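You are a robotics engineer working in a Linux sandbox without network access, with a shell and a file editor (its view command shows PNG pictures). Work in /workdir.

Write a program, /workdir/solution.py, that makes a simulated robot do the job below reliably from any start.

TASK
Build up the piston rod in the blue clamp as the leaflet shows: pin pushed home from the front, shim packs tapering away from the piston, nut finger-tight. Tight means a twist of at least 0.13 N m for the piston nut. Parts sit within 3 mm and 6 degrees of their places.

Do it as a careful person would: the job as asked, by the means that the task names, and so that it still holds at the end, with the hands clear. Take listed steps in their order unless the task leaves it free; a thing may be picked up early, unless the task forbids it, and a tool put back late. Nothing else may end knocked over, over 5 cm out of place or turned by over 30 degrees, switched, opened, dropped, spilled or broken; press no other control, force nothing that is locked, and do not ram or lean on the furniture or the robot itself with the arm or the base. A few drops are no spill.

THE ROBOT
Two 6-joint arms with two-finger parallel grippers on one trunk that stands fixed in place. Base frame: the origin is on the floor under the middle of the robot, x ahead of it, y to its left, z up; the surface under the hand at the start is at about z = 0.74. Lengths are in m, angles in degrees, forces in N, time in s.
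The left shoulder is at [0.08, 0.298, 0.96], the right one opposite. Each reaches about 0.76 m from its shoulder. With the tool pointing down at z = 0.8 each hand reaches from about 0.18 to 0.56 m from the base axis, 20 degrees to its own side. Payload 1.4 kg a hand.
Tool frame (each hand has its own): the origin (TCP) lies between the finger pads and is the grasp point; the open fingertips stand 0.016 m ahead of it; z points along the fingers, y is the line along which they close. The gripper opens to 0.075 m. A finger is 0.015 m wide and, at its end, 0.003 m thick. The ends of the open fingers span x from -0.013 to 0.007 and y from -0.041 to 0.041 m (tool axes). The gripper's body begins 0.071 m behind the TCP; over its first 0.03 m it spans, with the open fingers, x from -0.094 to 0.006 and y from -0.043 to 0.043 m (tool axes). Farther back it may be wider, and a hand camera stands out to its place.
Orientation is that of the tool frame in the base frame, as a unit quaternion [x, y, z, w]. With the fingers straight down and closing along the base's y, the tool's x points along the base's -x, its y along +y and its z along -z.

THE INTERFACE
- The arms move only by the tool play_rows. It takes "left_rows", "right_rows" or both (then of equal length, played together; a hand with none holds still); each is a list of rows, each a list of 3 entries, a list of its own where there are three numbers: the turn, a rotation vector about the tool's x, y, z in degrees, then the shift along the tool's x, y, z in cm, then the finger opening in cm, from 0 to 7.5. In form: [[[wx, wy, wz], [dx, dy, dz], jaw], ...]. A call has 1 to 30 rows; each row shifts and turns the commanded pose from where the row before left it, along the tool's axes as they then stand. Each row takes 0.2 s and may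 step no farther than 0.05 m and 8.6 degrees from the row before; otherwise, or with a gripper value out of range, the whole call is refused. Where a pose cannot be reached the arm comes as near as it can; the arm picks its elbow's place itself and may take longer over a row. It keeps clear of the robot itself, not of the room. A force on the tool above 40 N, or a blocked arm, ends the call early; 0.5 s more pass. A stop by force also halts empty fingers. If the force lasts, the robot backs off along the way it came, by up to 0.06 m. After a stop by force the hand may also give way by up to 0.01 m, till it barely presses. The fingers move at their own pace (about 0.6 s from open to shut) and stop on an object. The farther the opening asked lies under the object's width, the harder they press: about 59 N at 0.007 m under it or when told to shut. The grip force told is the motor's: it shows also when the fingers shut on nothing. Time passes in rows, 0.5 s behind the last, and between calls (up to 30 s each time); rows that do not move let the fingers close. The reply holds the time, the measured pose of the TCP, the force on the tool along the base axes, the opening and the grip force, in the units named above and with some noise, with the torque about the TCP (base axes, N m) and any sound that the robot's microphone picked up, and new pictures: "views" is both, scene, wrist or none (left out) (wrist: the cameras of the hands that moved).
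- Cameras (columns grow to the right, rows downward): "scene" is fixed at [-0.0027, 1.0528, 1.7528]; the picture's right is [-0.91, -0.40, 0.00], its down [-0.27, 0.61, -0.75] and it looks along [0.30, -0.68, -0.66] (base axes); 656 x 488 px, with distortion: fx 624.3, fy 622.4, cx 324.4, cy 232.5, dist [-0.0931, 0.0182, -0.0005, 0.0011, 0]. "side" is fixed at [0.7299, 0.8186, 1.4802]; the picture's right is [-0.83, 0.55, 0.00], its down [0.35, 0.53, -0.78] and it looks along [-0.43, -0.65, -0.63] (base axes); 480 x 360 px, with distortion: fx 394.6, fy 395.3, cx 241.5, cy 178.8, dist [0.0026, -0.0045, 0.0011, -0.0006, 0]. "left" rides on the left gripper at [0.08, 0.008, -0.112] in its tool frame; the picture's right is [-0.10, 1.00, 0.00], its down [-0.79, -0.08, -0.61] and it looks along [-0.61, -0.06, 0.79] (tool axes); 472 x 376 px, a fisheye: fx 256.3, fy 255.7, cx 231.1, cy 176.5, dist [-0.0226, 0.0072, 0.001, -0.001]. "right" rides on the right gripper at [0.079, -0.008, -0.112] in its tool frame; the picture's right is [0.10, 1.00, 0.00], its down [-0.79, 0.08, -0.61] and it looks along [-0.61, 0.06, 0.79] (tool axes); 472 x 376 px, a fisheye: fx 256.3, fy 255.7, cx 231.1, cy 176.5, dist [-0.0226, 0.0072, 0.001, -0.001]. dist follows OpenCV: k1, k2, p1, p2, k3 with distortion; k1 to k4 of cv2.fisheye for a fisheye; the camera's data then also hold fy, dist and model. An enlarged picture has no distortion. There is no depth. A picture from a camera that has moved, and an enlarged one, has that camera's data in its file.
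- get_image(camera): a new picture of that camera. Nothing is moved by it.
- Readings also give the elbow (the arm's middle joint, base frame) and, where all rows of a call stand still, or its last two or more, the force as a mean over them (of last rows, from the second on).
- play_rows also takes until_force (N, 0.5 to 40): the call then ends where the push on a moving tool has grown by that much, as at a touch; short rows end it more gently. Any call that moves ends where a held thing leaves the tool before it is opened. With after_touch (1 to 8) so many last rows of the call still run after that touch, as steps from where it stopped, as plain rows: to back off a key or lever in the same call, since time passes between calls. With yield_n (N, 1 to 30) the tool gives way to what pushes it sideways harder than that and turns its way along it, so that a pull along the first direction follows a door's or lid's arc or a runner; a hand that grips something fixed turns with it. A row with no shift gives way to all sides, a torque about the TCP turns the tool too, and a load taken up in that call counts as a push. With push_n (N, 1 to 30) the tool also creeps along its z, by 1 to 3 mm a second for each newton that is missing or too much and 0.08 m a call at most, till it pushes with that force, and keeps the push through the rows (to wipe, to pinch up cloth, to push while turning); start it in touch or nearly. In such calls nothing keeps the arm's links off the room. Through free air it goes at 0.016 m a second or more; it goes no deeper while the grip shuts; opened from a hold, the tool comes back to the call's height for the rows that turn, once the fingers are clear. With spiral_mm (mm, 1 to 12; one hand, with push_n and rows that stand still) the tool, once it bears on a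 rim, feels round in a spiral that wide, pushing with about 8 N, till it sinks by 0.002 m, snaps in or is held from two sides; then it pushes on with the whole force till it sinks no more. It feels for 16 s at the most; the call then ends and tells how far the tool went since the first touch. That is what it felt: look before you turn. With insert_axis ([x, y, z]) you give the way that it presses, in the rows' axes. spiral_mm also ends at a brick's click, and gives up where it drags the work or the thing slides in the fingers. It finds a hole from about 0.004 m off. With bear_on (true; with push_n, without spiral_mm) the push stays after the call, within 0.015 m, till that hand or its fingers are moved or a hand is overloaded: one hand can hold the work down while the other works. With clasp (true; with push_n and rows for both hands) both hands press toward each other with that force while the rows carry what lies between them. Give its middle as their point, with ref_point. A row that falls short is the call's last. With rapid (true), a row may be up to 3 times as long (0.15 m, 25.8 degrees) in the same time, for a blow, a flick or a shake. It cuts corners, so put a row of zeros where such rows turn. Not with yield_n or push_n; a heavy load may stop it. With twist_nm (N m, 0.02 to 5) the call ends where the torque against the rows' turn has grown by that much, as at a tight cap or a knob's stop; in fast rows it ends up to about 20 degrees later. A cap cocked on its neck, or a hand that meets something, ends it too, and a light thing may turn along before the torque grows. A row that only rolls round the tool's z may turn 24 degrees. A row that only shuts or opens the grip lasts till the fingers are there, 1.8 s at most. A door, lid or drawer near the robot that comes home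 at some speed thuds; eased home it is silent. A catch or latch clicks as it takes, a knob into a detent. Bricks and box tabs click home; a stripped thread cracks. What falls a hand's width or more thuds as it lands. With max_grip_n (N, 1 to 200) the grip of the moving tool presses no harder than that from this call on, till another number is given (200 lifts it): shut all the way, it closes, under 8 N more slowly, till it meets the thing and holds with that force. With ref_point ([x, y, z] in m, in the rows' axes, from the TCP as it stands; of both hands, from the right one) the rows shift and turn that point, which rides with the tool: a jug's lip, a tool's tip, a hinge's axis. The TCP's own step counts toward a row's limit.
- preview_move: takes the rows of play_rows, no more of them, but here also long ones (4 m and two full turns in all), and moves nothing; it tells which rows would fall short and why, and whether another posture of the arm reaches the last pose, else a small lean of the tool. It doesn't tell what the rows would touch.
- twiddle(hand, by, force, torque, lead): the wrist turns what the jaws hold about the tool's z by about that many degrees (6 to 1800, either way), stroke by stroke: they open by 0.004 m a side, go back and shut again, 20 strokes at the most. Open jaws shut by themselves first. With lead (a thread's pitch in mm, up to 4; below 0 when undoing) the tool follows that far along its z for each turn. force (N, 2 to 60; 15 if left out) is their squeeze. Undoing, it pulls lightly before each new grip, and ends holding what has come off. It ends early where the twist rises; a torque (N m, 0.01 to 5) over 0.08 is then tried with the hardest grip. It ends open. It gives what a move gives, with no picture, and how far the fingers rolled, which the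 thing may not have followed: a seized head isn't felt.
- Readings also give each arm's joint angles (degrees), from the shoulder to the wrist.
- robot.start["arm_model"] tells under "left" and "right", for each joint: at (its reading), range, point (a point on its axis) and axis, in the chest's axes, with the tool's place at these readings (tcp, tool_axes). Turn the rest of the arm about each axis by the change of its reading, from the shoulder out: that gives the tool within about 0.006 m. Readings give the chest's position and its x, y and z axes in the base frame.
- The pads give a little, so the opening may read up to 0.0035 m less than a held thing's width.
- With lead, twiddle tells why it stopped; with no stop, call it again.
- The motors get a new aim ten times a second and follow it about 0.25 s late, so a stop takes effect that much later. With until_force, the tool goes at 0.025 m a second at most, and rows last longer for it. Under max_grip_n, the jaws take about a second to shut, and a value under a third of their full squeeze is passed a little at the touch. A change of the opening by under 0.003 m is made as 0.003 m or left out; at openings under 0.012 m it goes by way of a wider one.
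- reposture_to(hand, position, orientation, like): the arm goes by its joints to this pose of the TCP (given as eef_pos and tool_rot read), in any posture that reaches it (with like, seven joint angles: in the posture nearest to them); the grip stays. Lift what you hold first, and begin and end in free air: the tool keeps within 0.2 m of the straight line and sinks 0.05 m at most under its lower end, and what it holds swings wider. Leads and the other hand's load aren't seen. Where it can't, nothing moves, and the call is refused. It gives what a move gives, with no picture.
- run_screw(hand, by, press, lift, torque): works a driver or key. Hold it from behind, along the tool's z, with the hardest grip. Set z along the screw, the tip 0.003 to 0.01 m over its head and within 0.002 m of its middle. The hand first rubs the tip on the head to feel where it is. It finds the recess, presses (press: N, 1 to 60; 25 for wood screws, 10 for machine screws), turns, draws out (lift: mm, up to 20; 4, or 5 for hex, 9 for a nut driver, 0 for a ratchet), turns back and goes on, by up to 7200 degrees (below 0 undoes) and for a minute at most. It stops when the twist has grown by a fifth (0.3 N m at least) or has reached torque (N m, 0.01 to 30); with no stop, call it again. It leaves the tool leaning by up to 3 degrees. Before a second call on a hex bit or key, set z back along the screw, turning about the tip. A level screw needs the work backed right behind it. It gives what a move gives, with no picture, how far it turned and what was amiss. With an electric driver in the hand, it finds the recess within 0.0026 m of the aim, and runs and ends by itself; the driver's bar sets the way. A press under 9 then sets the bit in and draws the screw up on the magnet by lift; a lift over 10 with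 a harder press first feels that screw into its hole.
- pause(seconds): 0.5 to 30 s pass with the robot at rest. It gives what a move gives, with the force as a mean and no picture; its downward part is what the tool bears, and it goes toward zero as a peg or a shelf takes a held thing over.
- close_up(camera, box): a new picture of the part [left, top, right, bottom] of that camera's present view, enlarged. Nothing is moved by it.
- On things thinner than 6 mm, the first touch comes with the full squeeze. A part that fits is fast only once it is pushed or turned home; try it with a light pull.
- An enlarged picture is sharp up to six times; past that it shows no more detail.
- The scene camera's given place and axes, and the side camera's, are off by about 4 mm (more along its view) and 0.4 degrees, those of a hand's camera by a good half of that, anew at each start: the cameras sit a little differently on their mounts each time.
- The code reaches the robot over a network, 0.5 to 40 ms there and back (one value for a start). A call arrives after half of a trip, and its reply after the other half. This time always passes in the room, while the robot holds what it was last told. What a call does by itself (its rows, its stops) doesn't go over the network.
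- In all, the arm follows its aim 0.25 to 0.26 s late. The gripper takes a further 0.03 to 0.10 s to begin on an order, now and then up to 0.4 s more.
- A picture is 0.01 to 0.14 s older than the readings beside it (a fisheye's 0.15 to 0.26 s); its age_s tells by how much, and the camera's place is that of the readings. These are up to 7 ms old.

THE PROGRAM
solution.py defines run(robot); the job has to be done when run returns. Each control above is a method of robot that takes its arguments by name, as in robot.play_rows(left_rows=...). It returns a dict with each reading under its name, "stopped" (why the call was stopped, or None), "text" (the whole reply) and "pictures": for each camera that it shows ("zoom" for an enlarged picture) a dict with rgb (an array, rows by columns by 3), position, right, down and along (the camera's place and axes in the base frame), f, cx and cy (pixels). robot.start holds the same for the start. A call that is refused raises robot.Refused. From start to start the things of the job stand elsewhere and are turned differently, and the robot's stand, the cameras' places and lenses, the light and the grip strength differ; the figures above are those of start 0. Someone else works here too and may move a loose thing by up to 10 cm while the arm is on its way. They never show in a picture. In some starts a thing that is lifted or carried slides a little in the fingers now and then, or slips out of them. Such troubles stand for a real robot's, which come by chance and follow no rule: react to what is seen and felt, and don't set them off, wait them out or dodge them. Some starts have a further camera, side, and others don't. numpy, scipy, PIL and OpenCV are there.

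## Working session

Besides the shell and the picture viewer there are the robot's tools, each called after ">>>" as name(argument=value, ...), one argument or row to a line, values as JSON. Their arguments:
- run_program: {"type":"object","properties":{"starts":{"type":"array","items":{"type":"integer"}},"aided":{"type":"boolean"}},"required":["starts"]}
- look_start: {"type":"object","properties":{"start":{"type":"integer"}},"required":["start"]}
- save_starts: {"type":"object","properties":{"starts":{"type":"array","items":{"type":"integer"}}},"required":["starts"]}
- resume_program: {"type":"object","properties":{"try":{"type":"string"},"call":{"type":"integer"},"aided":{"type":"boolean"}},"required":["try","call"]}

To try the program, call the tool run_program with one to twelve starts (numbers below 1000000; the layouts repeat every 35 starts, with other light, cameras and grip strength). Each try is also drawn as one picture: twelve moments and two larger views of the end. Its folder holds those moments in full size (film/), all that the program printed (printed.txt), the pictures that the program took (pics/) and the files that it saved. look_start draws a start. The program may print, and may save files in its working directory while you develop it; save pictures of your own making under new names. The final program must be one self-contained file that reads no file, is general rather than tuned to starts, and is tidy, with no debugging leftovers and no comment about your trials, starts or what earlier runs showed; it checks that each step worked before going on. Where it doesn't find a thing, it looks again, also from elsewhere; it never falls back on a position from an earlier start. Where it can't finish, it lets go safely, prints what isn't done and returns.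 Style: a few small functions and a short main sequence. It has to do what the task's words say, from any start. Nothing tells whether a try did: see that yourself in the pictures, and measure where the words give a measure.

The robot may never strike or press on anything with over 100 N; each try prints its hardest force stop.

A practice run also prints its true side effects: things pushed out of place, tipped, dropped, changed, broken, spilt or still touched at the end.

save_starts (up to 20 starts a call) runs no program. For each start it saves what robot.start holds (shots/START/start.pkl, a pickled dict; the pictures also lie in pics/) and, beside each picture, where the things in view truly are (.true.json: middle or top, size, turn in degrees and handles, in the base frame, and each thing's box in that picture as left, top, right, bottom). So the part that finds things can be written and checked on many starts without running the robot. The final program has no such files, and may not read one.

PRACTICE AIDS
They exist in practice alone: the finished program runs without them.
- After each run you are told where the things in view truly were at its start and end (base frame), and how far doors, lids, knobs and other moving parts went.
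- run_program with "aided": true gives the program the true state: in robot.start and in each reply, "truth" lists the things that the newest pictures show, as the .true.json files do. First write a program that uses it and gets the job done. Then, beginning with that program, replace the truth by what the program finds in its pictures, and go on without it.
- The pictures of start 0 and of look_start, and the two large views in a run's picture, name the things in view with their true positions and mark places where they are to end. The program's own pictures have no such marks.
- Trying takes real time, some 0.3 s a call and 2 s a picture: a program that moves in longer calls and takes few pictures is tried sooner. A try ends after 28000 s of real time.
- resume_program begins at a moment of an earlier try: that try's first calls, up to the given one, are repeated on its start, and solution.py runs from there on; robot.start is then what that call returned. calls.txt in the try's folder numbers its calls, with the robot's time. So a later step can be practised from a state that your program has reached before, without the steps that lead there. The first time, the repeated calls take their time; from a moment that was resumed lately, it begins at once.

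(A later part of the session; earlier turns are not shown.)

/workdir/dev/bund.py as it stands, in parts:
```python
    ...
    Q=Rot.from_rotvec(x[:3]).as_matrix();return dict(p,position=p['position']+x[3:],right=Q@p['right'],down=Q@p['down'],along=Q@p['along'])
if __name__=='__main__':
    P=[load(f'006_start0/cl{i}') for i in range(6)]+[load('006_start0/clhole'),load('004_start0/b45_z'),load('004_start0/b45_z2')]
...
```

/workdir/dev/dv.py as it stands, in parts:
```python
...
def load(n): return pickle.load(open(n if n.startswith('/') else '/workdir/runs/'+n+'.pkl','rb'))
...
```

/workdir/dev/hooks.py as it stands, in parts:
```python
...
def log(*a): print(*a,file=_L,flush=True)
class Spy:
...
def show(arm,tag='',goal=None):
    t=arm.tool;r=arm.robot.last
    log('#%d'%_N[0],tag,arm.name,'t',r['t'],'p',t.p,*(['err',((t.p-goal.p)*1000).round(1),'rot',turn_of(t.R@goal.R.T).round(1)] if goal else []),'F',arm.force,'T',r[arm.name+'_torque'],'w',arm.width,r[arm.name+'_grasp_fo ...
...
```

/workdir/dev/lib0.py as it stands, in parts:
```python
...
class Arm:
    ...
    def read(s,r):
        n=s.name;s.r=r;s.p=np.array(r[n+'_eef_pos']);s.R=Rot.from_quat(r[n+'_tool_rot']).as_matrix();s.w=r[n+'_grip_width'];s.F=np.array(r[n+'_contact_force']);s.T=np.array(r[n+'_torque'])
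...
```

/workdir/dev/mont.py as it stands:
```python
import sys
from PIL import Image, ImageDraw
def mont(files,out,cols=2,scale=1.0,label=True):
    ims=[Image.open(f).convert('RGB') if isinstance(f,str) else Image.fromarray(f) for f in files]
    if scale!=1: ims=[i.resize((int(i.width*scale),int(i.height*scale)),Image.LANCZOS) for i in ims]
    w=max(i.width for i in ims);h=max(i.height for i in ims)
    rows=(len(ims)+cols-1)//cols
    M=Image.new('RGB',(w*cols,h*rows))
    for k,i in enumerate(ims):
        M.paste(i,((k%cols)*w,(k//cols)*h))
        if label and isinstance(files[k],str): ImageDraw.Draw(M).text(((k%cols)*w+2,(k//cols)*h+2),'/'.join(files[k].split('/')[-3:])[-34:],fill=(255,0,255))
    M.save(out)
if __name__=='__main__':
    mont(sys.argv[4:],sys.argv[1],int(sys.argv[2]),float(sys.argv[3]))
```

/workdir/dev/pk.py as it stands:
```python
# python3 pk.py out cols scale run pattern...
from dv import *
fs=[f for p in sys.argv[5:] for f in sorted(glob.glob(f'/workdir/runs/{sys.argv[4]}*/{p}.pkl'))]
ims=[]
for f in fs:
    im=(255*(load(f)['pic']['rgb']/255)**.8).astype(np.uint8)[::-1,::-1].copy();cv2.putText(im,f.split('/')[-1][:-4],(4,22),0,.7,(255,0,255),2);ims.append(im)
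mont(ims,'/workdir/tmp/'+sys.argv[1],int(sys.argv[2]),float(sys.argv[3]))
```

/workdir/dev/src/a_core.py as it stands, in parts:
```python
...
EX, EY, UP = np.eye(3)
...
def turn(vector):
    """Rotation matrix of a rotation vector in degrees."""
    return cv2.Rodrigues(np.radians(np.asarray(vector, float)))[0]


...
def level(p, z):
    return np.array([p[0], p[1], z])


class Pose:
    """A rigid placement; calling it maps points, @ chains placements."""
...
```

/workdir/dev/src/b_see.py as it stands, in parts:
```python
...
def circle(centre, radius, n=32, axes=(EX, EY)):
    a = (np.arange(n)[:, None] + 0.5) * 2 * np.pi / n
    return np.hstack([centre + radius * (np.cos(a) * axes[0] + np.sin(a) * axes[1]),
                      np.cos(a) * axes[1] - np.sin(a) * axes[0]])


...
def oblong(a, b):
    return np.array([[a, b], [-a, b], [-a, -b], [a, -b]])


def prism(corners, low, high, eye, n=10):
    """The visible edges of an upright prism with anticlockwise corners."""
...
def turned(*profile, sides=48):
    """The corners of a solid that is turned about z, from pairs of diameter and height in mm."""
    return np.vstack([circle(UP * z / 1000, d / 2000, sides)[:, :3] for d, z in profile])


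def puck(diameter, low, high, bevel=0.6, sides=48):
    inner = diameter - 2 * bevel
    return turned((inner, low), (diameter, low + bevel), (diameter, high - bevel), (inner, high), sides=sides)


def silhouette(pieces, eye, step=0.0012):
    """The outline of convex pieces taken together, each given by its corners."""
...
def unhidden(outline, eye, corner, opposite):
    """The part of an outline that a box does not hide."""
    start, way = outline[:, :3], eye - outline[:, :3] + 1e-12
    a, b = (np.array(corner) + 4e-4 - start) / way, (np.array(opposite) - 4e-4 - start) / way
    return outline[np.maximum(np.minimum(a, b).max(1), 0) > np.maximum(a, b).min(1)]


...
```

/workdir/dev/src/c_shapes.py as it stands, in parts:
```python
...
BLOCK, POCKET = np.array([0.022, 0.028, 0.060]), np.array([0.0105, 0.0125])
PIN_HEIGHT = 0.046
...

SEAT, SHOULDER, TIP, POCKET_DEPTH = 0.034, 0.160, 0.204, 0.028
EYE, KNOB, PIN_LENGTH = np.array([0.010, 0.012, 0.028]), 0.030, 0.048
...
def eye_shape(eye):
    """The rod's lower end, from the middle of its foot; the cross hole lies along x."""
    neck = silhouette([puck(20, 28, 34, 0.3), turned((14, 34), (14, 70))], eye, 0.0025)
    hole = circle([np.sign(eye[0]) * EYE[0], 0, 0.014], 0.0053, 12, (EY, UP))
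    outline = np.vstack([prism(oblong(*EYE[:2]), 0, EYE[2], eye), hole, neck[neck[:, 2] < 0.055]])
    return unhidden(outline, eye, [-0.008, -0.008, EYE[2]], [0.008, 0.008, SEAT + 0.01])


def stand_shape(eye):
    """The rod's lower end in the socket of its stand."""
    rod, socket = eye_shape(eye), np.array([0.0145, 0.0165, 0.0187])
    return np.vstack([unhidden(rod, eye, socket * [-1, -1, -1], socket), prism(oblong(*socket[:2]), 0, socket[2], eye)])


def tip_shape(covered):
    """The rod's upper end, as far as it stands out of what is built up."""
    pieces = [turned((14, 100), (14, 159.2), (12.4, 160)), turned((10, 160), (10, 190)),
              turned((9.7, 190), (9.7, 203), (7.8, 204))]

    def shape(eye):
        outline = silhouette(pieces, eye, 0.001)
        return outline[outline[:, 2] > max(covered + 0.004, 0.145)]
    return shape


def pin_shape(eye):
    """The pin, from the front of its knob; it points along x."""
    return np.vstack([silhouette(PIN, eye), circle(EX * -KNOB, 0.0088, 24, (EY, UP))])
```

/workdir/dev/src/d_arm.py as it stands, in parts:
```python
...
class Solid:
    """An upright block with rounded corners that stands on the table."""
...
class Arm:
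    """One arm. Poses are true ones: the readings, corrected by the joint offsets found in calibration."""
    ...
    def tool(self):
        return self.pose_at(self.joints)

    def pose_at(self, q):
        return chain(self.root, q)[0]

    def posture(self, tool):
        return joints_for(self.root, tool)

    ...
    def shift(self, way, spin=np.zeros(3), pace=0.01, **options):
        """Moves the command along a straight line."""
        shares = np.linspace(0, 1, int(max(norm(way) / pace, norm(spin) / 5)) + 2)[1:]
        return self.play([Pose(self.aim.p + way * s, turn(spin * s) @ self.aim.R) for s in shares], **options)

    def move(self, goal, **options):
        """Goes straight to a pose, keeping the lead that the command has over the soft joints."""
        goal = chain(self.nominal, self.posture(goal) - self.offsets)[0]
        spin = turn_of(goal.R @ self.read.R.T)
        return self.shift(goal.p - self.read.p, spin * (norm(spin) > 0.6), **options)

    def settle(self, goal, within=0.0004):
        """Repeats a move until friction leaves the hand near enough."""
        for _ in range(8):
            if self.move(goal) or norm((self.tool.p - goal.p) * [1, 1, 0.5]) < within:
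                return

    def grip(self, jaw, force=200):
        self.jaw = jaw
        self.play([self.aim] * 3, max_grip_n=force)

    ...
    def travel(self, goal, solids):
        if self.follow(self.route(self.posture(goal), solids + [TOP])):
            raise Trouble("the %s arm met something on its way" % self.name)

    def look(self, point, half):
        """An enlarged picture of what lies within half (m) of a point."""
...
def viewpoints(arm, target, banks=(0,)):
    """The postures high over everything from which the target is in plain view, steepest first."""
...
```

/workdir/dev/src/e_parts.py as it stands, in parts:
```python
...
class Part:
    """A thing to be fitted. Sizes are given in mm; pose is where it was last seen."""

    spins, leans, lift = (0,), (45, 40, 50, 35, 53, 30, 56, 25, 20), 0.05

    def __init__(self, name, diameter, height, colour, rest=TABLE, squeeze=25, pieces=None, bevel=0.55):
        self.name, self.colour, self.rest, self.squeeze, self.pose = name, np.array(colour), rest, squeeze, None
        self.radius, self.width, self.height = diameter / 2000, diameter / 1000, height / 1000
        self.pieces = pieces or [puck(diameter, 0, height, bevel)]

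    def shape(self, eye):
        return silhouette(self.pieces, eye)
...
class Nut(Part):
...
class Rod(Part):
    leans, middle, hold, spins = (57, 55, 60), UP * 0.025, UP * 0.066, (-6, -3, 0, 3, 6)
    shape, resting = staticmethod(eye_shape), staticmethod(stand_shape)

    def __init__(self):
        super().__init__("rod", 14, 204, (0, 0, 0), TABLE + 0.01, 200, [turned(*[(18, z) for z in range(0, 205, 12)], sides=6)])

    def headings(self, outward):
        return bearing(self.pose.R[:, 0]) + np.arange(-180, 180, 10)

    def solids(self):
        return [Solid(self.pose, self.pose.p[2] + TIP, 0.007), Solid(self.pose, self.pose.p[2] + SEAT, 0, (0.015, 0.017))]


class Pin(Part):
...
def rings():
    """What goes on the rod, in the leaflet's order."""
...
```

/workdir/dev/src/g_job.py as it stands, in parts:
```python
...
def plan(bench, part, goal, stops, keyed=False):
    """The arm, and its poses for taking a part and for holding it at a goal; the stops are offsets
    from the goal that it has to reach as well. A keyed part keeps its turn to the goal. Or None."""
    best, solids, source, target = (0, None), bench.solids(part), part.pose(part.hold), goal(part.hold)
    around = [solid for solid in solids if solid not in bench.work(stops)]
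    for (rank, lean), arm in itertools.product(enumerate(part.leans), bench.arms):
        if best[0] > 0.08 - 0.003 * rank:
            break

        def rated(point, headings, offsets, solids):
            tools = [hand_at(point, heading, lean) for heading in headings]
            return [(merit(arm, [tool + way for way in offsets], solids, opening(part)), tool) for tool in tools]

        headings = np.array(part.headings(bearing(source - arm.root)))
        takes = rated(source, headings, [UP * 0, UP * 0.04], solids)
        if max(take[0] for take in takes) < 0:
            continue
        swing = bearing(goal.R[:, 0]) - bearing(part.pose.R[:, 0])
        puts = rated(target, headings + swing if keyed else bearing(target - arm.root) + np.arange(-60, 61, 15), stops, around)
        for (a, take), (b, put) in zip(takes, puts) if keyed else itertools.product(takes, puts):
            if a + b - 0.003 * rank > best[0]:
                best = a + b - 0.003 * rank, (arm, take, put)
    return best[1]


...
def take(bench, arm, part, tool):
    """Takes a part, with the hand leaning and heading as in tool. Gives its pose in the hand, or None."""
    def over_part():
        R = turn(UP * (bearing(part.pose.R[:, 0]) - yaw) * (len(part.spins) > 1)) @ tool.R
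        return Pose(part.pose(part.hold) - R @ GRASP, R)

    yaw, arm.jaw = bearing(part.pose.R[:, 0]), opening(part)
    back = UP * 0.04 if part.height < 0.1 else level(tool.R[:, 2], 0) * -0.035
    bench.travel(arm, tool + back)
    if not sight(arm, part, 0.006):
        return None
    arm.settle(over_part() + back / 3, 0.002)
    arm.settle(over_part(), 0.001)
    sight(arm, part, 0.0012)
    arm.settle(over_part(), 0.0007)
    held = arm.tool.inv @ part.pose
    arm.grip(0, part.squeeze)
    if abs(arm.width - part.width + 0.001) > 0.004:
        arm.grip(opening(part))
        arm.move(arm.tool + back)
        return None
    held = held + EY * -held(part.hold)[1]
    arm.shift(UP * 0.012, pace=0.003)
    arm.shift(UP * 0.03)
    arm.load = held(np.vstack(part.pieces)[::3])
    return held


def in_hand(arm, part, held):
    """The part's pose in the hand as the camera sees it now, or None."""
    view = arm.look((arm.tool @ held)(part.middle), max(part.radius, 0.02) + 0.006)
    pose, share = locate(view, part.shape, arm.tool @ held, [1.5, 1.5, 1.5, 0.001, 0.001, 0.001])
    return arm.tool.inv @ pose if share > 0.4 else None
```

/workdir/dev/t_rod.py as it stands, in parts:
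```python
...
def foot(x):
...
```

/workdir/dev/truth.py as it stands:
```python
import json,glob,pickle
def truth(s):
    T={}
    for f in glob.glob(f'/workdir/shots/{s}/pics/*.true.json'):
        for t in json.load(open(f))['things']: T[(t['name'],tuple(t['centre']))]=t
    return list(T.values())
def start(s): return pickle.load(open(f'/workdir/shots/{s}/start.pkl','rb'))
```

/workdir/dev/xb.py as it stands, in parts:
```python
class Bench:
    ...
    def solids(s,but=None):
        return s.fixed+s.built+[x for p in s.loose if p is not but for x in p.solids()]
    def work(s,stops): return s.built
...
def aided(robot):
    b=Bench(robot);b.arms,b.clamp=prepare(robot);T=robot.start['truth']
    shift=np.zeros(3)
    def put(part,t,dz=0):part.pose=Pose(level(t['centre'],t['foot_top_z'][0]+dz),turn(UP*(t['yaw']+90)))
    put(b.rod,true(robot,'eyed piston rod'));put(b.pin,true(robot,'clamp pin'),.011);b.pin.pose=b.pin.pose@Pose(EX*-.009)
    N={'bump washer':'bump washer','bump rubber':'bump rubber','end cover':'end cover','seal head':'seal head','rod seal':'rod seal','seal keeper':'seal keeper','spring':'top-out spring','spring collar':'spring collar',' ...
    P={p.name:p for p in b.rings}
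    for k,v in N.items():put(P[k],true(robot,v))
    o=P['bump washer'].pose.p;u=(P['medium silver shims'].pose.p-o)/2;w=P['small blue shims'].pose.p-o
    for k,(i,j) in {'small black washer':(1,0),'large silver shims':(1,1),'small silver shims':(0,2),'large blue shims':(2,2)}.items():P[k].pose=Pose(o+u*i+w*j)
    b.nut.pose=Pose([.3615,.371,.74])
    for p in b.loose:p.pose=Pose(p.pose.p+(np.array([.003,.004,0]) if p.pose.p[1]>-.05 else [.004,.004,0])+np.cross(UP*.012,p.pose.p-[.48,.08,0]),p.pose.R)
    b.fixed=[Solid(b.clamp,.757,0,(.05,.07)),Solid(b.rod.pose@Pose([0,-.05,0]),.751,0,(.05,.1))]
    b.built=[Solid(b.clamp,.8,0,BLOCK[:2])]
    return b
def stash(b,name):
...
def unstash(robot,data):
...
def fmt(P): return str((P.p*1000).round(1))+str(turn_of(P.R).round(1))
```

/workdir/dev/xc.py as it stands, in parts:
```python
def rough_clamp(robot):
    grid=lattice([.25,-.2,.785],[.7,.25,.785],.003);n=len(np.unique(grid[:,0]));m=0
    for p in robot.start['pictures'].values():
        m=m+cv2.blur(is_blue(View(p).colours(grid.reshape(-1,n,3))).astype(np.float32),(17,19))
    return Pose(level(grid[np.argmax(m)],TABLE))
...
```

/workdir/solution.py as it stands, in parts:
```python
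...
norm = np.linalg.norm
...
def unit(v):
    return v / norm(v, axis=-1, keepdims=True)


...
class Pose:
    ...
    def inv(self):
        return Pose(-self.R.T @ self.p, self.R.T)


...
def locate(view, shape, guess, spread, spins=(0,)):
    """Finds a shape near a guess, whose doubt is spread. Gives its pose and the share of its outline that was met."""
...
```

View /workdir/start0/pics/000_side.png

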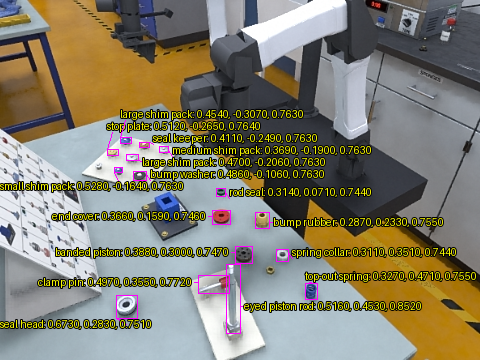

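```bash
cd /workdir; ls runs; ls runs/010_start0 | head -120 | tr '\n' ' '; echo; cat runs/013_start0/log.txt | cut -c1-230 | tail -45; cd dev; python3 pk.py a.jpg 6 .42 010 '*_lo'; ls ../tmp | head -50
```

```text
003_start0
004_start0
005_start0
006_start0
007_start0
007_start1
007_start10
007_start16
008_start0
008_start10
009_start10
010_start0
011_start0
012_start0
013_start0
004_tips.jpg 004_tips.pkl 006_clamp.jpg 006_clamp.pkl 009_clamp.jpg 009_clamp.pkl 012_clamp.jpg 012_clamp.pkl 015_clamp.jpg 015_clamp.pkl 018_clamp.jpg 018_clamp.pkl 021_clamp.jpg 021_clamp.pkl 024_clamp.jpg 024_clamp.pkl 028_tips.jpg 028_tips.pkl 030_clamp.jpg 030_clamp.pkl 033_clamp.jpg 033_clamp.pkl 036_clamp.jpg 036_clamp.pkl 039_clamp.jpg 039_clamp.pkl 042_clamp.jpg 042_clamp.pkl 045_clamp.jpg 045_clamp.pkl 048_clamp.jpg 048_clamp.pkl 052_tile.pkl 055_tile.pkl 058_tile.pkl 061_tile.pkl 064_tile.pkl 067_tile.pkl 070_tile.pkl 074_tile.pkl 077_tile.pkl 080_tile.pkl 083_tile.pkl 086_tile.pkl 090_bump_rubber3_hi.pkl 100_bump_rubber3_lo.pkl 104_end_cover4_hi.pkl 109_end_cover4_lo.pkl 113_seal_head5_hi.pkl 116_seal_head5_lo.pkl 120_rod_seal6_hi.pkl 125_rod_seal6_lo.pkl 129_top-out_spring8_hi.pkl 134_top-out_spring8_lo.pkl 138_spring_collar9_hi.pkl 144_spring_collar9_lo.pkl 148_banded_piston13_hi.pkl 154_banded_piston13_lo.pkl 158_nut_hi.pkl 163_nut_lo.pkl 167_rod0.pkl 170_rod1.pkl 173_rod2.pkl 176_rod3.pkl 179_rod4.pkl 182_rod5.pkl 185_rod6.pkl 188_rod7.pkl 191_pin0.pkl 194_pin1.pkl 197_pin2.pkl 200_pin3.pkl 204_bump_washer2_hi.pkl 210_bump_washer2_lo.pkl 214_seal_keeper7_hi.pkl 221_seal_keeper7_lo.pkl 225_stop_plate10_hi.pkl 232_stop_plate10_lo.pkl 236_small_shim_pack11_hi.pkl 242_small_shim_pack11_lo.pkl 246_large_shim_pack12_hi.pkl 253_large_shim_pack12_lo.pkl 257_large_shim_pack14_hi.pkl 263_large_shim_pack14_lo.pkl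 267_medium_shim_pack15_hi.pkl 272_medium_shim_pack15_lo.pkl 276_smallblack_hi.pkl 280_smallblack_lo.pkl 284_smallsilver_hi.pkl 290_smallsilver_lo.pkl calls.txt film film.png log.txt pics printed.txt sight.pkl solution.py truth.pkl 
rough [0.472 0.073 0.74 ]
clamp [0.4867 0.0876 0.74  ] [0.     0.     0.7232] [(array([ 1.15,  0.15, -0.14,  0.86,  0.39,  0.43]), array([0.065 , 0.3001, 0.9596])), (array([-0.18,  0.45, -0.45, -3.09,  2.24, -2.22]), array([ 0.055 , -0.3001,  0.9607]))]
cal worst [2.66 1.92 1.46 0.43 0.28 0.34]
STASH cal call 55
left [ 32.705   35.6394 108.1534   1.9075 -48.7543  47.7843] [-29.3701  22.7683 129.6947 -29.0536   8.4519  -5.5375]
#69 took left t 85.8 p [0.4988 0.4698 0.8445] F [ 0.3 -0.1 -4.1] T [0.09, 0.0, -0.01] w 0.0134 59.1
held [58.1  1.3 45.3][ -20.6 -120.8   13. ]
in hand [ 1.4 -1.8  1.3][-0.3  2.  -0.3]
clamp [3.8 1.2 0.8][0.6 0.5 0.2] 0.7181818181818181
#82 hover left t 98.0 p [0.4801 0.0903 0.876 ] err [-0.6 -1.   3.4] rot [ 0.2  0.2 -0.1] F [ 0.2 -0.3 -3.3] T [0.0, 0.0, -0.03] w 0.0134 58.8
in hand [ 0.5 -0.3 -0.4][0.4 0.6 0.2]
clamp [ 4.2 -0.1  1.7][-0.  -0.5  0.2] 0.7281553398058253
#88 hover left t 101.8 p [0.4776 0.0924 0.8774] err [0.1 0.2 3.9] rot [0.1 0.3 0.1] F [ 0.3 -1.1 -3.2] T [0.04, 0.05, -0.02] w 0.0134 59.0
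STASH hover call 88
#89 down left t 102.5 p [0.4773 0.0923 0.8771] err [-0.2  0.1  3.6] rot [0.1 0.3 0.1] F [-0.2 -0.5 -3. ] T [-0.02, 0.03, -0.05] w 0.0134 59.1
#90 down left t 103.5 p [0.4775 0.0921 0.8773] err [ 0.  -0.1  3.8] rot [-0.2 -0.  -0. ] F [ 0.6 -0.2 -1.9] T [0.09, 0.04, -0.02] w 0.0134 59.5
#91 down left t 104.4 p [0.4788 0.092  0.8735] err [ 1.3 -0.2 -0. ] rot [-0.3 -0.4 -0.1] F [-0.7  0.5 -0.8] T [0.02, 0.06, -0.03] w 0.0134 58.7
#92 down left t 105.3 p [0.4776 0.0922 0.869 ] err [ 0.1  0.  -4.4] rot [-0.4 -0.5 -0.1] F [ 1.7  1.1 -1.3] T [0.02, 0.03, 0.01] w 0.0134 59.2
#93 down left t 106.2 p [0.4777 0.0917 0.8672] err [ 0.2 -0.5 -6.3] rot [-0.3 -0.3  0.3] F [ 0.1  1.  -3.2] T [0.0, -0.03, -0.05] w 0.0134 59.1
#94 down left t 107.4 p [0.4781 0.0919 0.861 ] err [  0.6  -0.3 -12.4] rot [-0.3 -0.5  0.2] F [ 0.9 -0.3 -2.2] T [-0.02, 0.02, 0.01] w 0.0134 59.0
#95 down left t 108.5 p [0.4786 0.0919 0.8567] err [  1.1  -0.3 -16.8] rot [-0.3 -0.9  0.1] F [-4.2  1.4  1.1] T [0.12, 0.29, 0.05] w 0.0134 59.4
#96 down left t 109.8 p [0.4793 0.0915 0.8493] err [  1.8  -0.7 -24.2] rot [-0.4 -0.7  0.2] F [ 1.2  0.  -2.5] T [-0.06, -0.05, -0.05] w 0.0134 58.8
#97 down left t 110.7 p [0.479  0.0912 0.8473] err [  1.5  -1.  -26.2] rot [-0.3 -0.5  0.1] F [ 0.4 -0.4 -2. ] T [-0.02, -0.05, -0.02] w 0.0134 59.2
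#98 down left t 111.9 p [0.4793 0.091  0.8459] err [  1.8  -1.2 -27.6] rot [-0.4 -0.6  0.2] F [-0.8  0.2 -0.3] T [0.05, 0.02, 0.01] w 0.0134 59.5
STASH rod call 107
a.jpg
a.png
b.jpg
b.png
m.jpg
m2.jpg
```

View /workdir/tmp/a.jpg

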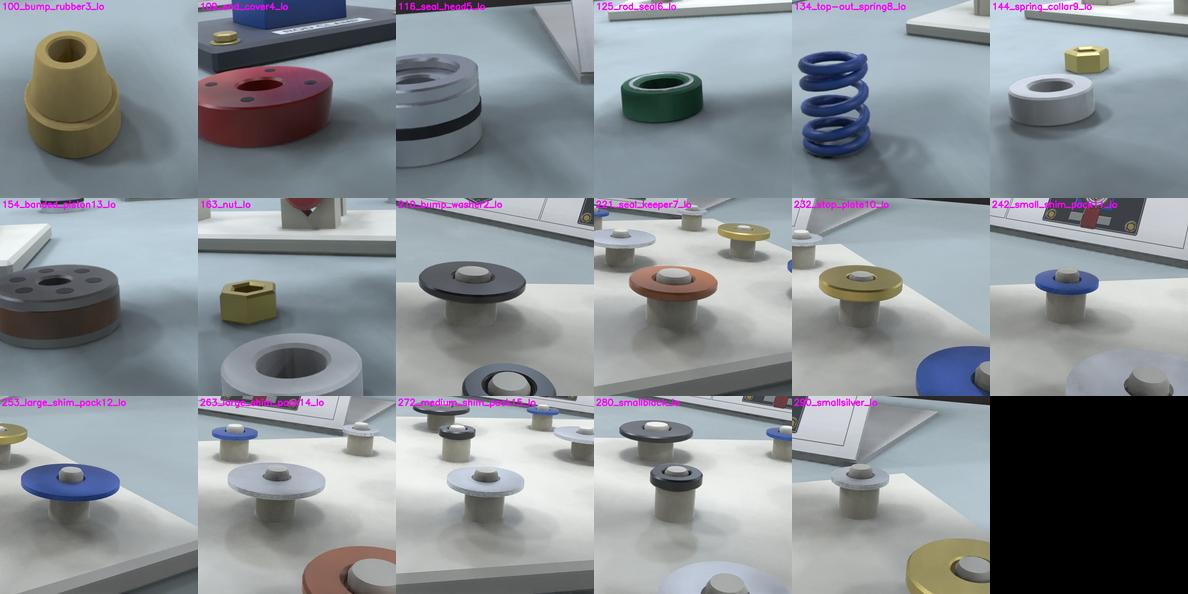

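```bash
cd /workdir/dev; cat lay.py | head -30; python3 - <<'E'
from truth import *
import numpy as np
C=json.load(open('clamps.json'));print(type(C),list(C.items())[:2] if isinstance(C,dict) else C[:2])
print(truth(0)[0])
for s in range(35):
    T=truth(s);g=lambda n:[t for t in T if t['name']==n]
    f=lambda n:' '.join('(%.2f %.2f y%d)'%(*t['centre'][:2],t['yaw']) for t in g(n))
    names={t['name'] for t in T}
    print(s,len(T),'clamp',np.round(C[str(s)] if isinstance(C,dict) else C[s],2),'rod',f('eyed piston rod'),'pin',f('clamp pin'),'bw',f('bump washer'),'stop',f('stop plate'),[n for n in names if n not in {t['name'] for t in truth(0)}])
E
```

```text
from truth import *
import numpy as np, cv2
np.set_printoptions(precision=3,suppress=True,linewidth=200)
def proj(p,X):
    R=np.array([p['right'],p['down'],p['along']]);c=(X-p['position'])@R.T
    x,y=c[...,0]/c[...,2],c[...,1]/c[...,2];k=p['dist'];r2=x*x+y*y
    s=1+k[0]*r2+k[1]*r2*r2
    return np.stack([p['f']*(x*s+2*k[2]*x*y+k[3]*(r2+2*x*x))+p['cx'],p['fy']*(y*s+k[2]*(r2+2*y*y)+2*k[3]*x*y)+p['cy']],-1)
out={}
for s in range(37):
    d=start(s);T=truth(s)
    xs=np.arange(0.15,0.8,0.002);ys=np.arange(-0.3,0.3,0.002)
    G=np.stack([*np.meshgrid(xs,ys,indexing='ij'),np.full((len(xs),len(ys)),0.775)],-1)
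    p=d['pictures']['scene'];uv=proj(p,G).astype(np.float32)
    im=cv2.remap(p['rgb'],uv[...,0],uv[...,1],1).astype(float)
    m=((im[...,2]>1.8*im[...,0])&(im[...,2]>1.4*im[...,1])&(im[...,2]>40)).astype(np.uint8)
    n,l,st,c=cv2.connectedComponentsWithStats(m);k=1+np.argmax(st[1:,4])
    C=np.array([xs[0]+c[k][1]*.002,ys[0]+c[k][0]*.002]);out[s]=C.tolist()
    dl=lambda q:np.hypot(q[0]-.06,q[1]-.3);dr=lambda q:np.hypot(q[0]-.06,q[1]+.3)
    rod=[t for t in T if 'rod' in t['name'] and 'eyed' in t['name']][0]
    far=[(t['name'],t['centre'][:2],round(min(dl(t['centre']),dr(t['centre'])),2)) for t in T if min(dl(t['centre']),dr(t['centre']))>0.56]
    print(s,C,'dl %.3f dr %.3f'%(dl(C),dr(C)),rod['centre'][:2],rod['yaw'],[(a[-9:],b,float(c)) for a,b,c in far])
json.dump(out,open('clamps.json','w'))
<class 'dict'> [('0', [0.47962672811059903, 0.108889400921659]), ('1', [0.42321216126900196, -0.06313813615333772])]
{'name': 'eyed piston rod', 'centre': [0.516, 0.453, 0.852], 'size': [0.024, 0.02, 0.204], 'yaw': -101.0, 'tilt': 0, 'foot_top_z': [0.75, 0.954], 'box': [335, 164, 402, 269]}
0 16 clamp [0.48 0.11] rod (0.52 0.45 y-101) pin (0.50 0.35 y-101) bw (0.49 -0.11 y-54) stop (0.51 -0.27 y-54) []
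1 16 clamp [ 0.42 -0.06] rod (0.47 0.26 y-91) pin (0.47 0.15 y-91) bw (0.42 -0.22 y-84) stop (0.36 -0.37 y-84) []
2 16 clamp [0.52 0.11] rod (0.52 0.40 y-63) pin (0.56 0.32 y-63) bw (0.49 -0.06 y-59) stop (0.50 -0.22 y-59) []
3 16 clamp [0.48 0.03] rod (0.49 0.34 y-77) pin (0.52 0.25 y-77) bw (0.57 -0.14 y-96) stop (0.49 -0.28 y-96) []
4 16 clamp [ 0.43 -0.03] rod (0.44 0.28 y-64) pin (0.48 0.20 y-64) bw (0.47 -0.26 y-94) stop (0.39 -0.40 y-94) []
5 16 clamp [ 0.44 -0.02] rod (0.51 0.32 y-113) pin (0.47 0.22 y-113) bw (0.53 -0.23 y-94) stop (0.45 -0.36 y-94) []
6 16 clamp [0.39 0.03] rod (0.49 0.32 y-127) pin (0.43 0.24 y-127) bw (0.47 -0.17 y-92) stop (0.39 -0.31 y-92) []
7 16 clamp [0.43 0.09] rod (0.55 0.38 y-95) pin (0.54 0.28 y-95) bw (0.55 -0.17 y-127) stop (0.41 -0.24 y-127) []
8 16 clamp [ 0.49 -0.03] rod (0.50 0.34 y-61) pin (0.55 0.26 y-61) bw (0.53 -0.24 y-81) stop (0.48 -0.39 y-81) []
9 16 clamp [0.44 0.03] rod (0.45 0.32 y-100) pin (0.43 0.23 y-100) bw (0.55 -0.18 y-97) stop (0.46 -0.32 y-97) []
10 16 clamp [0.57 0.03] rod (0.59 0.36 y-91) pin (0.59 0.26 y-91) bw (0.61 -0.21 y-103) stop (0.51 -0.33 y-103) []
11 16 clamp [ 0.46 -0.02] rod (0.57 0.20 y-79) pin (0.59 0.11 y-79) bw (0.53 -0.21 y-96) stop (0.45 -0.35 y-96) []
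12 16 clamp [ 0.43 -0.02] rod (0.43 0.31 y-66) pin (0.47 0.22 y-66) bw (0.52 -0.21 y-84) stop (0.46 -0.36 y-84) []
13 16 clamp [0.43 0.08] rod (0.43 0.34 y-57) pin (0.48 0.26 y-57) bw (0.56 -0.14 y-94) stop (0.48 -0.28 y-94) []
14 16 clamp [0.53 0.01] rod (0.60 0.36 y-87) pin (0.60 0.26 y-87) bw (0.54 -0.11 y-91) stop (0.46 -0.25 y-91) []
15 16 clamp [0.38 0.09] rod (0.43 0.40 y-94) pin (0.42 0.30 y-94) bw (0.34 -0.12 y-52) stop (0.37 -0.28 y-52) []
16 16 clamp [0.53 0.08] rod (0.54 0.41 y-107) pin (0.52 0.31 y-107) bw (0.65 -0.17 y-111) stop (0.53 -0.28 y-111) []
17 16 clamp [0.47 0.13] rod (0.59 0.45 y-88) pin (0.59 0.35 y-88) bw (0.54 -0.06 y-97) stop (0.45 -0.19 y-97) []
18 16 clamp [0.43 0.02] rod (0.47 0.36 y-83) pin (0.49 0.26 y-83) bw (0.43 -0.16 y-103) stop (0.32 -0.29 y-103) []
19 16 clamp [0.38 0.13] rod (0.50 0.45 y-94) pin (0.49 0.35 y-94) bw (0.44 -0.10 y-106) stop (0.33 -0.22 y-106) []
20 16 clamp [0.37 0.08] rod (0.50 0.38 y-86) pin (0.50 0.28 y-86) bw (0.47 -0.15 y-111) stop (0.35 -0.26 y-111) []
21 16 clamp [ 0.51 -0.01] rod (0.65 0.31 y-97) pin (0.64 0.21 y-97) bw (0.54 -0.20 y-70) stop (0.52 -0.36 y-70) []
22 16 clamp [ 0.43 -0.08] rod (0.40 0.19 y-96) pin (0.39 0.09 y-96) bw (0.45 -0.31 y-113) stop (0.33 -0.42 y-113) []
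23 16 clamp [0.44 0.03] rod (0.49 0.36 y-118) pin (0.44 0.28 y-118) bw (0.45 -0.20 y-99) stop (0.36 -0.33 y-99) []
24 16 clamp [ 0.49 -0.02] rod (0.56 0.27 y-74) pin (0.59 0.18 y-74) bw (0.57 -0.22 y-80) stop (0.52 -0.38 y-80) []
25 16 clamp [0.48 0.13] rod (0.55 0.40 y-76) pin (0.58 0.31 y-76) bw (0.50 -0.10 y-114) stop (0.38 -0.21 y-114) []
26 16 clamp [0.48 0.07] rod (0.57 0.41 y-100) pin (0.56 0.31 y-100) bw (0.54 -0.11 y-98) stop (0.44 -0.24 y-98) []
27 16 clamp [0.48 0.03] rod (0.58 0.38 y-106) pin (0.56 0.28 y-106) bw (0.60 -0.18 y-113) stop (0.48 -0.28 y-113) []
28 16 clamp [0.49 0.03] rod (0.55 0.37 y-106) pin (0.52 0.27 y-106) bw (0.52 -0.13 y-85) stop (0.46 -0.28 y-85) []
29 16 clamp [0.54 0.13] rod (0.59 0.46 y-98) pin (0.58 0.36 y-98) bw (0.56 0.01 y-83) stop (0.50 -0.14 y-83) []
30 16 clamp [0.52 0.13] rod (0.59 0.45 y-90) pin (0.59 0.35 y-90) bw (0.57 -0.07 y-75) stop (0.54 -0.23 y-75) []
31 16 clamp [ 0.42 -0.02] rod (0.50 0.30 y-73) pin (0.53 0.21 y-73) bw (0.50 -0.26 y-100) stop (0.41 -0.39 y-100) []
32 16 clamp [0.43 0.03] rod (0.44 0.32 y-69) pin (0.47 0.23 y-69) bw (0.43 -0.15 y-82) stop (0.38 -0.31 y-82) []
33 16 clamp [ 0.47 -0.03] rod (0.52 0.35 y-89) pin (0.53 0.25 y-89) bw (0.59 -0.18 y-89) stop (0.52 -0.32 y-89) []
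34 16 clamp [0.48 0.13] rod (0.56 0.48 y-105) pin (0.54 0.39 y-105) bw (0.60 -0.04 y-103) stop (0.49 -0.17 y-103) []
```

```bash
cd /workdir/dev; python3 - <<'E'
import re
s=open('src/c_shapes.py').read()
s=s.replace("SEAT, SHOULDER, TIP, POCKET_DEPTH = 0.034, 0.160, 0.204, 0.028","SEAT, SHOULDER, TIP, POCKET_DEPTH = 0.034, 0.160, 0.204, 0.026")
s=s.replace("""    neck = silhouette([puck(20, 28, 34, 0.3), turned((14, 34), (14, 70))], eye, 0.0025)
    hole = circle([np.sign(eye[0]) * EYE[0], 0, 0.014], 0.0053, 12, (EY, UP))
    outline = np.vstack([prism(oblong(*EYE[:2]), 0, EYE[2], eye), hole, neck[neck[:, 2] < 0.055]])
    return unhidden(outline, eye, [-0.008, -0.008, EYE[2]], [0.008, 0.008, SEAT + 0.01])
""","""    neck = silhouette([puck(20.2, 28, 33.8, 0.3), turned((14, 34), (14, 70))], eye, 0.0025)
    hole = circle([np.sign(eye[0]) * EYE[0], 0, 0.012], 0.0053, 12, (EY, UP))
    block = unhidden(prism(oblong(*EYE[:2]), 0, EYE[2], eye), eye, EYE * [-1, -1, 0], EYE)
    block = unhidden(block, eye, [-0.0085, -0.0085, 0], [0.0085, 0.0085, SEAT + 0.01])
    return np.vstack([block, hole, neck[(neck[:, 2] < 0.055) & (neck[:, 2] > 0.029)]])
""")
s=s.replace("np.array([0.0145, 0.0165, 0.0187])","np.array([0.0150, 0.0164, 0.0171])").replace("prism(oblong(*socket[:2]), 0, socket[2], eye)","prism(oblong(*socket[:2]), -0.0017, socket[2], eye)")
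open('src/c_shapes.py','w').write(s)
E
cat > feas.py <<'E'
from dv import *
from truth import *
exec(open('xc.py').read());exec(open('xb.py').read())
class R: pass
def layout(s):
    r=R();r.start=start(s);r.start['truth']=T=truth(s)
    if 'left' not in r.start['pictures']: print('nopic')
    b=Bench(r);b.arms=[Arm(r,'left',1),Arm(r,'right',-1)];b.clamp=rough_clamp(r)
    tr=lambda n:[t for t in T if t['name']==n][0]
    def put(part,t,dz=0):part.pose=Pose(level(t['centre'],t['foot_top_z'][0]+dz),turn(UP*(t['yaw']+90)))
    put(b.rod,tr('eyed piston rod'));put(b.pin,tr('clamp pin'),.011);b.pin.pose=b.pin.pose@Pose(EX*-.009)
    N={'bump washer':'bump washer','bump rubber':'bump rubber','end cover':'end cover','seal head':'seal head','rod seal':'rod seal','seal keeper':'seal keeper','spring':'top-out spring','spring collar':'spring collar','stop plate':'stop plate','small blue shims':'small shim pack','piston':'banded piston','medium silver shims':'medium shim pack'}
    P={p.name:p for p in b.rings}
    for k,v in N.items():put(P[k],tr(v))
    o=P['bump washer'].pose.p;u=(P['medium silver shims'].pose.p-o)/2;w=P['small blue shims'].pose.p-o
    for k,(i,j) in {'small black washer':(1,0),'large silver shims':(1,1),'small silver shims':(0,2),'large blue shims':(2,2)}.items():P[k].pose=Pose(o+u*i+w*j)
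    b.loose.remove(b.nut)
    b.fixed=[Solid(b.clamp,.757,0,(.05,.07)),Solid(b.rod.pose@Pose([0,-.05,0]),.751,0,(.05,.1)),Solid(Pose(o+u+w,P['bump washer'].pose.R),.748,0,(.11,.11))]
    return b
if __name__=='__main__':
  for s in map(int,sys.argv[1:]):
    b=layout(s);foot=b.clamp@Pose(UP*(BLOCK[2]-POCKET_DEPTH));out=[]
    def rep(p,x):
        out.append('%s:%s'%(p.name[:9],'NONE(%.2f,%.2f)'%tuple(p.pose.p[:2]) if not x else x[0].name[0]+'%d'%np.degrees(np.arccos(-x[1].R[2,2])+1e-4)) if not x or len(out)<3 or -x[1].R[2,2]>.72 else (x[0].name[0]+'%d'%np.degrees(np.arccos(-x[1].R[2,2])+1e-4)))
        b.loose.remove(p)
    b.fixed.append(Solid(b.clamp,.8,0,BLOCK[:2]));sock=b.rod.solids()[1]
    rep(b.rod,plan(b,b.rod,foot,[UP*0,UP*.04],True));b.fixed.append(sock)
    b.built=[Solid(foot,.978,.007),b.fixed.pop(-2)]
    rep(b.pin,plan(b,b.pin,b.clamp@Pose([-.022,0,.046]),[EX*0,EX*-.055],True));b.fixed+=[b.built.pop(),Solid(b.clamp@Pose(EX*-.037),.797,0,(.015,.011))]
    z=SEAT
    for p in b.rings:
        if p.name=='stop plate':z=.16
        low=max(z+.008-TIP,-.09)
        rep(p,plan(b,p,foot@Pose(UP*TIP),[UP*.02,UP*low]));z+=p.height
    print(s,b.clamp.p[:2],' '.join(out),flush=True)
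E
(python3 feas.py $(seq 0 17) > ../tmp/f1.txt 2>&1 &  python3 feas.py $(seq 18 34) > ../tmp/f2.txt 2>&1; wait); cat ../tmp/f1.txt ../tmp/f2.txt
```

```text
0 [0.472 0.073] rod:l57 pin:l38 bump wash:l45 r45 l45 l45 r45 r45 l45 l45 r45 l45 r45 l45 l45 l45 r45 l45
1 [ 0.433 -0.062] rod:r57 pin:l38 bump wash:l45 l45 r45 l45 l45 l45 l45 l45 r45 r45 r45 l45 r45 l45 r45 l45
2 [0.526 0.133] rod:l57 pin:l38 bump wash:l45 l45 end cover:NONE(0.69,-0.03) l45 l45 l45 l45 l45 r53 l45 l50 l45 l45 l45 r53 l45
3 [0.478 0.046] rod:l57 pin:l38 bump wash:r45 l45 l45 r45 l45 r45 l45 r45 r45 r45 r45 l45 l45 r45 r45 l45
4 [ 0.439 -0.032] rod:r57 pin:r38 bump wash:r45 r45 l45 r45 l45 r45 r45 r45 r45 r45 r45 r45 r45 l45 r45 l45
5 [ 0.43 -0.02] rod:l57 pin:l38 bump wash:r45 r45 l45 r45 l45 r45 r45 l45 r45 r45 r45 r45 r45 l45 r45 l45
6 [0.388 0.031] rod:l57 pin:l38 bump wash:r45 l45 r45 l45 l45 l45 r45 r45 r45 r45 l45 r45 l45 r45 r45 l45
7 [0.436 0.082] rod:l57 pin:l38 bump wash:r45 bump rubb:l40 l45 l45 l45 l45 r45 l45 l45 r45 l45 l45 r45 l45 r45 l45
8 [ 0.484 -0.032] rod:l57 pin:l38 bump wash:r45 r45 r45 l45 r45 r45 r45 l45 r45 r45 r45 l45 r45 l45 r45 r45
9 [0.433 0.022] rod:l57 pin:l38 bump wash:r45 r45 r45 l45 l45 r45 l45 r45 r45 r45 r45 r45 r45 l45 r45 r45
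10 [0.565 0.028] rod:l57 pin:l38 bump wash:r45 l45 l45 l45 l45 r45 l45 l45 r45 r45 r45 l45 r45 l45 r45 r45
11 [ 0.46  -0.026] rod:l57 pin:l38 bump wash:r45 l45 l45 l45 r45 r45 l45 r45 r45 r45 r45 l45 r45 l45 r45 l45
12 [ 0.43  -0.017] rod:l57 pin:l38 bump wash:r45 l45 r45 r45 r45 r45 r45 r45 r45 r45 r45 r45 r45 r45 r45 l45
13 [0.433 0.079] rod:l57 pin:l38 bump wash:l45 bump rubb:l40 r45 l45 r45 l45 r45 r45 r45 r45 l45 r45 r45 l45 r45 l45
14 [0.52  0.043] rod:l57 pin:l38 bump wash:l45 l45 l45 l45 l45 l45 spring:NONE(0.75,0.21) l45 r45 r45 l45 l45 l45 l45 r45 l45
15 [0.379 0.082] rod:l57 pin:l38 bump wash:l45 r45 r45 l45 r45 l45 r45 l45 l45 r45 l45 r45 l45 l45 l45 l45
16 [0.523 0.088] rod:l57 pin:l38 bump wash:r45 l50 l45 l45 l45 l45 l45 spring co:NONE(0.79,0.35) r45 r45 r45 l45 r45 l45 r45 r45
17 [0.478 0.133] rod:l57 pin:l38 bump wash:l45 l45 l45 l45 l45 l45 l45 l45 l45 l45 l45 l45 l45 l45 r45 r45
18 [0.427 0.028] rod:l57 pin:l38 bump wash:r45 r45 l45 l45 l45 l45 l45 r45 l45 r45 l45 r45 l45 l45 r45 l45
19 [0.376 0.127] rod:l57 pin:l38 bump wash:l45 r45 l45 l45 r45 l45 r45 l45 l45 l45 l45 l45 l45 l45 l45 l45
20 [0.373 0.079] rod:l57 pin:l38 bump wash:l45 r45 r45 l45 l45 l45 l45 l45 l45 r45 l45 l45 l45 l45 r45 l45
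21 [ 0.535 -0.02 ] rod:l57 pin:l38 bump wash:r45 l45 l45 l45 l45 r45 l45 l45 r45 r45 r45 l45 r45 l45 r45 l45
22 [ 0.427 -0.086] rod:r57 pin:l38 bump wash:r45 l45 l45 l45 l45 l45 r45 r45 r45 r45 r45 l45 r45 l45 r45 l45
23 [0.427 0.016] rod:l57 pin:l38 bump wash:l45 r45 l45 l45 l45 l45 l45 r45 r45 r45 l45 r45 r45 l45 r45 l45
24 [ 0.487 -0.035] rod:l57 pin:l38 bump wash:r45 l45 l45 l45 l45 r45 l45 r45 r45 r45 r45 l45 r45 r45 r45 r45
25 [0.487 0.124] rod:l57 pin:l38 bump wash:r45 l45 r45 l45 l45 r45 l45 l45 l45 l45 l45 l45 l45 l45 l45 l45
26 [0.472 0.067] rod:l57 pin:l38 bump wash:l45 l45 l45 l45 r45 l45 r45 l45 r45 l45 r45 l45 l45 l45 r45 l45
27 [0.484 0.028] rod:l57 pin:l38 bump wash:r45 l45 l45 r45 r45 l45 l45 r45 r45 r45 l45 r45 r45 l45 r45 l45
28 [0.487 0.025] rod:l57 pin:l38 bump wash:l45 l45 r45 r45 l45 l45 r45 l45 r45 r45 r45 l45 l45 r45 r45 r45
29 [0.523 0.148] rod:l57 pin:l38 bump wash:l45 l45 l45 l45 l45 l45 l45 l45 l45 l45 l45 l45 l45 l45 l50 l45
30 [0.529 0.13 ] rod:l57 pin:l38 bump wash:l45 l45 l45 l45 l45 l45 l45 l45 r53 l50 l50 l45 l45 l45 r53 l45
31 [ 0.427 -0.02 ] rod:l57 pin:l38 bump wash:r45 r45 r45 l45 r45 l45 l45 r45 r45 r45 r45 r45 r45 l45 r45 r45
32 [0.421 0.025] rod:l57 pin:l38 bump wash:l45 l45 r45 l45 r45 l45 l45 l45 r45 l45 l45 r45 l45 l45 r45 l45
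33 [ 0.475 -0.014] rod:l57 pin:l38 bump wash:r45 l45 l45 l45 l45 r45 r45 l45 r45 r45 r45 l45 r45 r45 r45 r45
34 [0.484 0.133] rod:l57 pin:l38 bump wash:r45 l45 l45 l45 l45 l45 l45 l45 l45 r45 r45 l45 l45 l45 r45 r45
```

```bash
cd /workdir/dev
python3 - <<'E'
s=open('src/c_shapes.py').read()
a=s.index("def tip_shape");b=s.index("def pin_shape")
s=s[:a]+'''def tip_shape(covered):
    """The rod's upper end, from its tip, as far as it stands out of what is built up."""
    pieces = [turned((14, -100), (14, -44.8), (12.4, -44)), turned((10, -44), (10, -14)),
              turned((9.7, -14), (9.7, -1), (7.8, 0))]

    def shape(eye):
        outline = silhouette(pieces, eye, 0.001)
        return outline[outline[:, 2] > max(covered + 0.004, 0.145) - TIP]
    return shape


'''+s[b:]
open('src/c_shapes.py','w').write(s)

s=open('src/d_arm.py').read()
s=s.replace('''    def grip(self, jaw, force=200):
''','''    def glide(self, way, step):
        """Goes along a line in steps, each of which makes up for the error of the last."""
        start = self.tool
        for _ in range(int(norm(way) / step) + 8):
            done = (self.tool.p - start.p) @ unit(way)
            if done > norm(way) - 0.002 or self.move(start + unit(way) * min(done + step, norm(way))):
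                return

    def slide(self, way, lead=0.008):
        """Pushes along a line and gives way to its sides, till the command is ahead by lead. Gives what is left."""
        start, axis, asked, left = self.tool.p, unit(way), 0, norm(way)
        while left > 0.0012 and asked + left - norm(way) < lead:
            step = min(left + 0.001, 0.005)
            stopped = self.shift(axis * step, pace=0.0025)
            asked, left = asked + step, norm(way) - (self.tool.p - start) @ axis
            if stopped:
                break
        return left

    def grip(self, jaw, force=200):
''')
open('src/d_arm.py','w').write(s)

s=open('src/g_job.py').read()
s=s.replace('''    around = [solid for solid in solids if solid not in bench.work(stops)]
''','''    around = [solid for solid in solids if solid not in bench.built]
''')
s=s.replace('''    arm.shift(UP * 0.012, pace=0.003)
    arm.shift(UP * 0.03)
''','''    arm.glide(UP * part.sunk, 0.005)
    arm.shift(UP * 0.03)
''')
open('src/g_job.py','w').write(s)
s=open('src/e_parts.py').read()
s=s.replace("spins, leans, lift = (0,), (45, 40, 50, 35, 53, 30, 56, 25, 20), 0.05","spins, leans, sunk = (0,), (45, 40, 50, 35, 53, 30, 56, 25, 20), 0.006")
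s=s.replace("leans, middle, hold, spins = (57, 55, 60), UP * 0.025, UP * 0.066, (-6, -3, 0, 3, 6)","leans, middle, hold, spins, sunk = (57, 55, 60), UP * 0.025, UP * 0.066, (-6, -3, 0, 3, 6), 0.02")
open('src/e_parts.py','w').write(s)
E
cat > build.py <<'E'
import sys,glob,base64,zlib
s=''.join(open(f).read() for f in sorted(glob.glob('/workdir/dev/src/*.py')))
if len(sys.argv)>1:
    s+='\n'+open('/workdir/dev/hooks.py').read()
    for a in sys.argv[1:]:
        if a.endswith('.pk'): s+='\nSTATE=%r\n'%base64.b64encode(zlib.compress(open(glob.glob('/workdir/runs/'+a)[0],'rb').read()))
        else: s+='\n'+open('/workdir/dev/'+a).read()
open('/workdir/solution.py','w').write(s.rstrip('\n')+'\n')
compile(s,'solution.py','exec')
E
cat >> xb.py <<'E'
def revive(robot):
    b=unstash(robot,STATE);fresh={p.name:p for p in [Rod(),Pin(),Nut()]+rings()}
    for p in [b.rod,b.pin,b.nut]+b.rings:
        pose=p.pose;p.__dict__.update(fresh[p.name].__dict__);p.pose=pose
    return b
_play=Arm.play;VERB=[False]
def _play2(self,poses,**o):
    a=self.read.p;c=self.aim.p;r=_play(self,poses,**o)
    if VERB[0]:log('    #%d'%_N[0],TAG[0],'cmd',((poses[-1].p-c)*1e3).round(1),'went',((self.read.p-a)*1e3).round(1),'lead',((self.aim.p-self.read.p)*1e3).round(1),'F',self.force,'w',self.width)
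    return r
Arm.play=_play2
E
cat > x6.py <<'E'
def run(robot):
    robot=Spy(robot);b=revive(robot);pin=b.pin
    foot=b.foot=b.clamp@Pose(UP*(BLOCK[2]-POCKET_DEPTH));b.built=[b.fixed.pop()];b.fixed+=[Solid(foot,.978,.007),b.rod.solids()[1]]
    goal=b.clamp@Pose([-BLOCK[0],0,PIN_HEIGHT]);away=b.clamp.R[:,0]*-(PIN_LENGTH+.004)
    arm,tk,put=plan(b,pin,goal,[away,EX*0],True);log(arm.name,arm.posture(tk),arm.posture(put))
    TAG[0]='pin';held=take(b,arm,pin,tk);show(arm,'took');log('held',fmt(held));b.loose.remove(pin)
    b.travel(arm,put+away*1.25+UP*.01);TAG[0]='pinhand'
    for k in range(2):
        h=in_hand(arm,pin,held);log('in hand',h and fmt(held.inv@h));held=h or held
        v=arm.look(b.clamp([-.022,0,.04]),.06);C,sh=locate(v,clamp_shape,b.clamp,[.7,.7,1,.003,.003,.003]);log('clamp',fmt(b.clamp.inv@C),sh)
        home=C@Pose([-BLOCK[0],0,PIN_HEIGHT])@held.inv;arm.settle(home+away);show(arm,'hover',home)
    stash(b,'pinhover');VERB[0]=True
    log('left',arm.slide(-away*.3,.012));arm.look(b.clamp([-.022,0,.04]),.04)
    log('left',arm.slide(-away*.8,.025));show(arm,'in',home)
    arm.look(b.clamp([-.022,0,.04]),.04);arm.grip(.04);arm.load=arm.load[:0];VERB[0]=False
    arm.shift(arm.tool.R[:,2]*-.04);q=next(viewpoints(arm,goal.p));b.fixed+=b.built;b.built=[];b.travel(arm,arm.pose_at(q));arm.look(goal.p,.06);stash(b,'pin')
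E
python3 build.py xc.py xb.py '013*/state_rod.pk' x6.py
```

```text
(no output)
```

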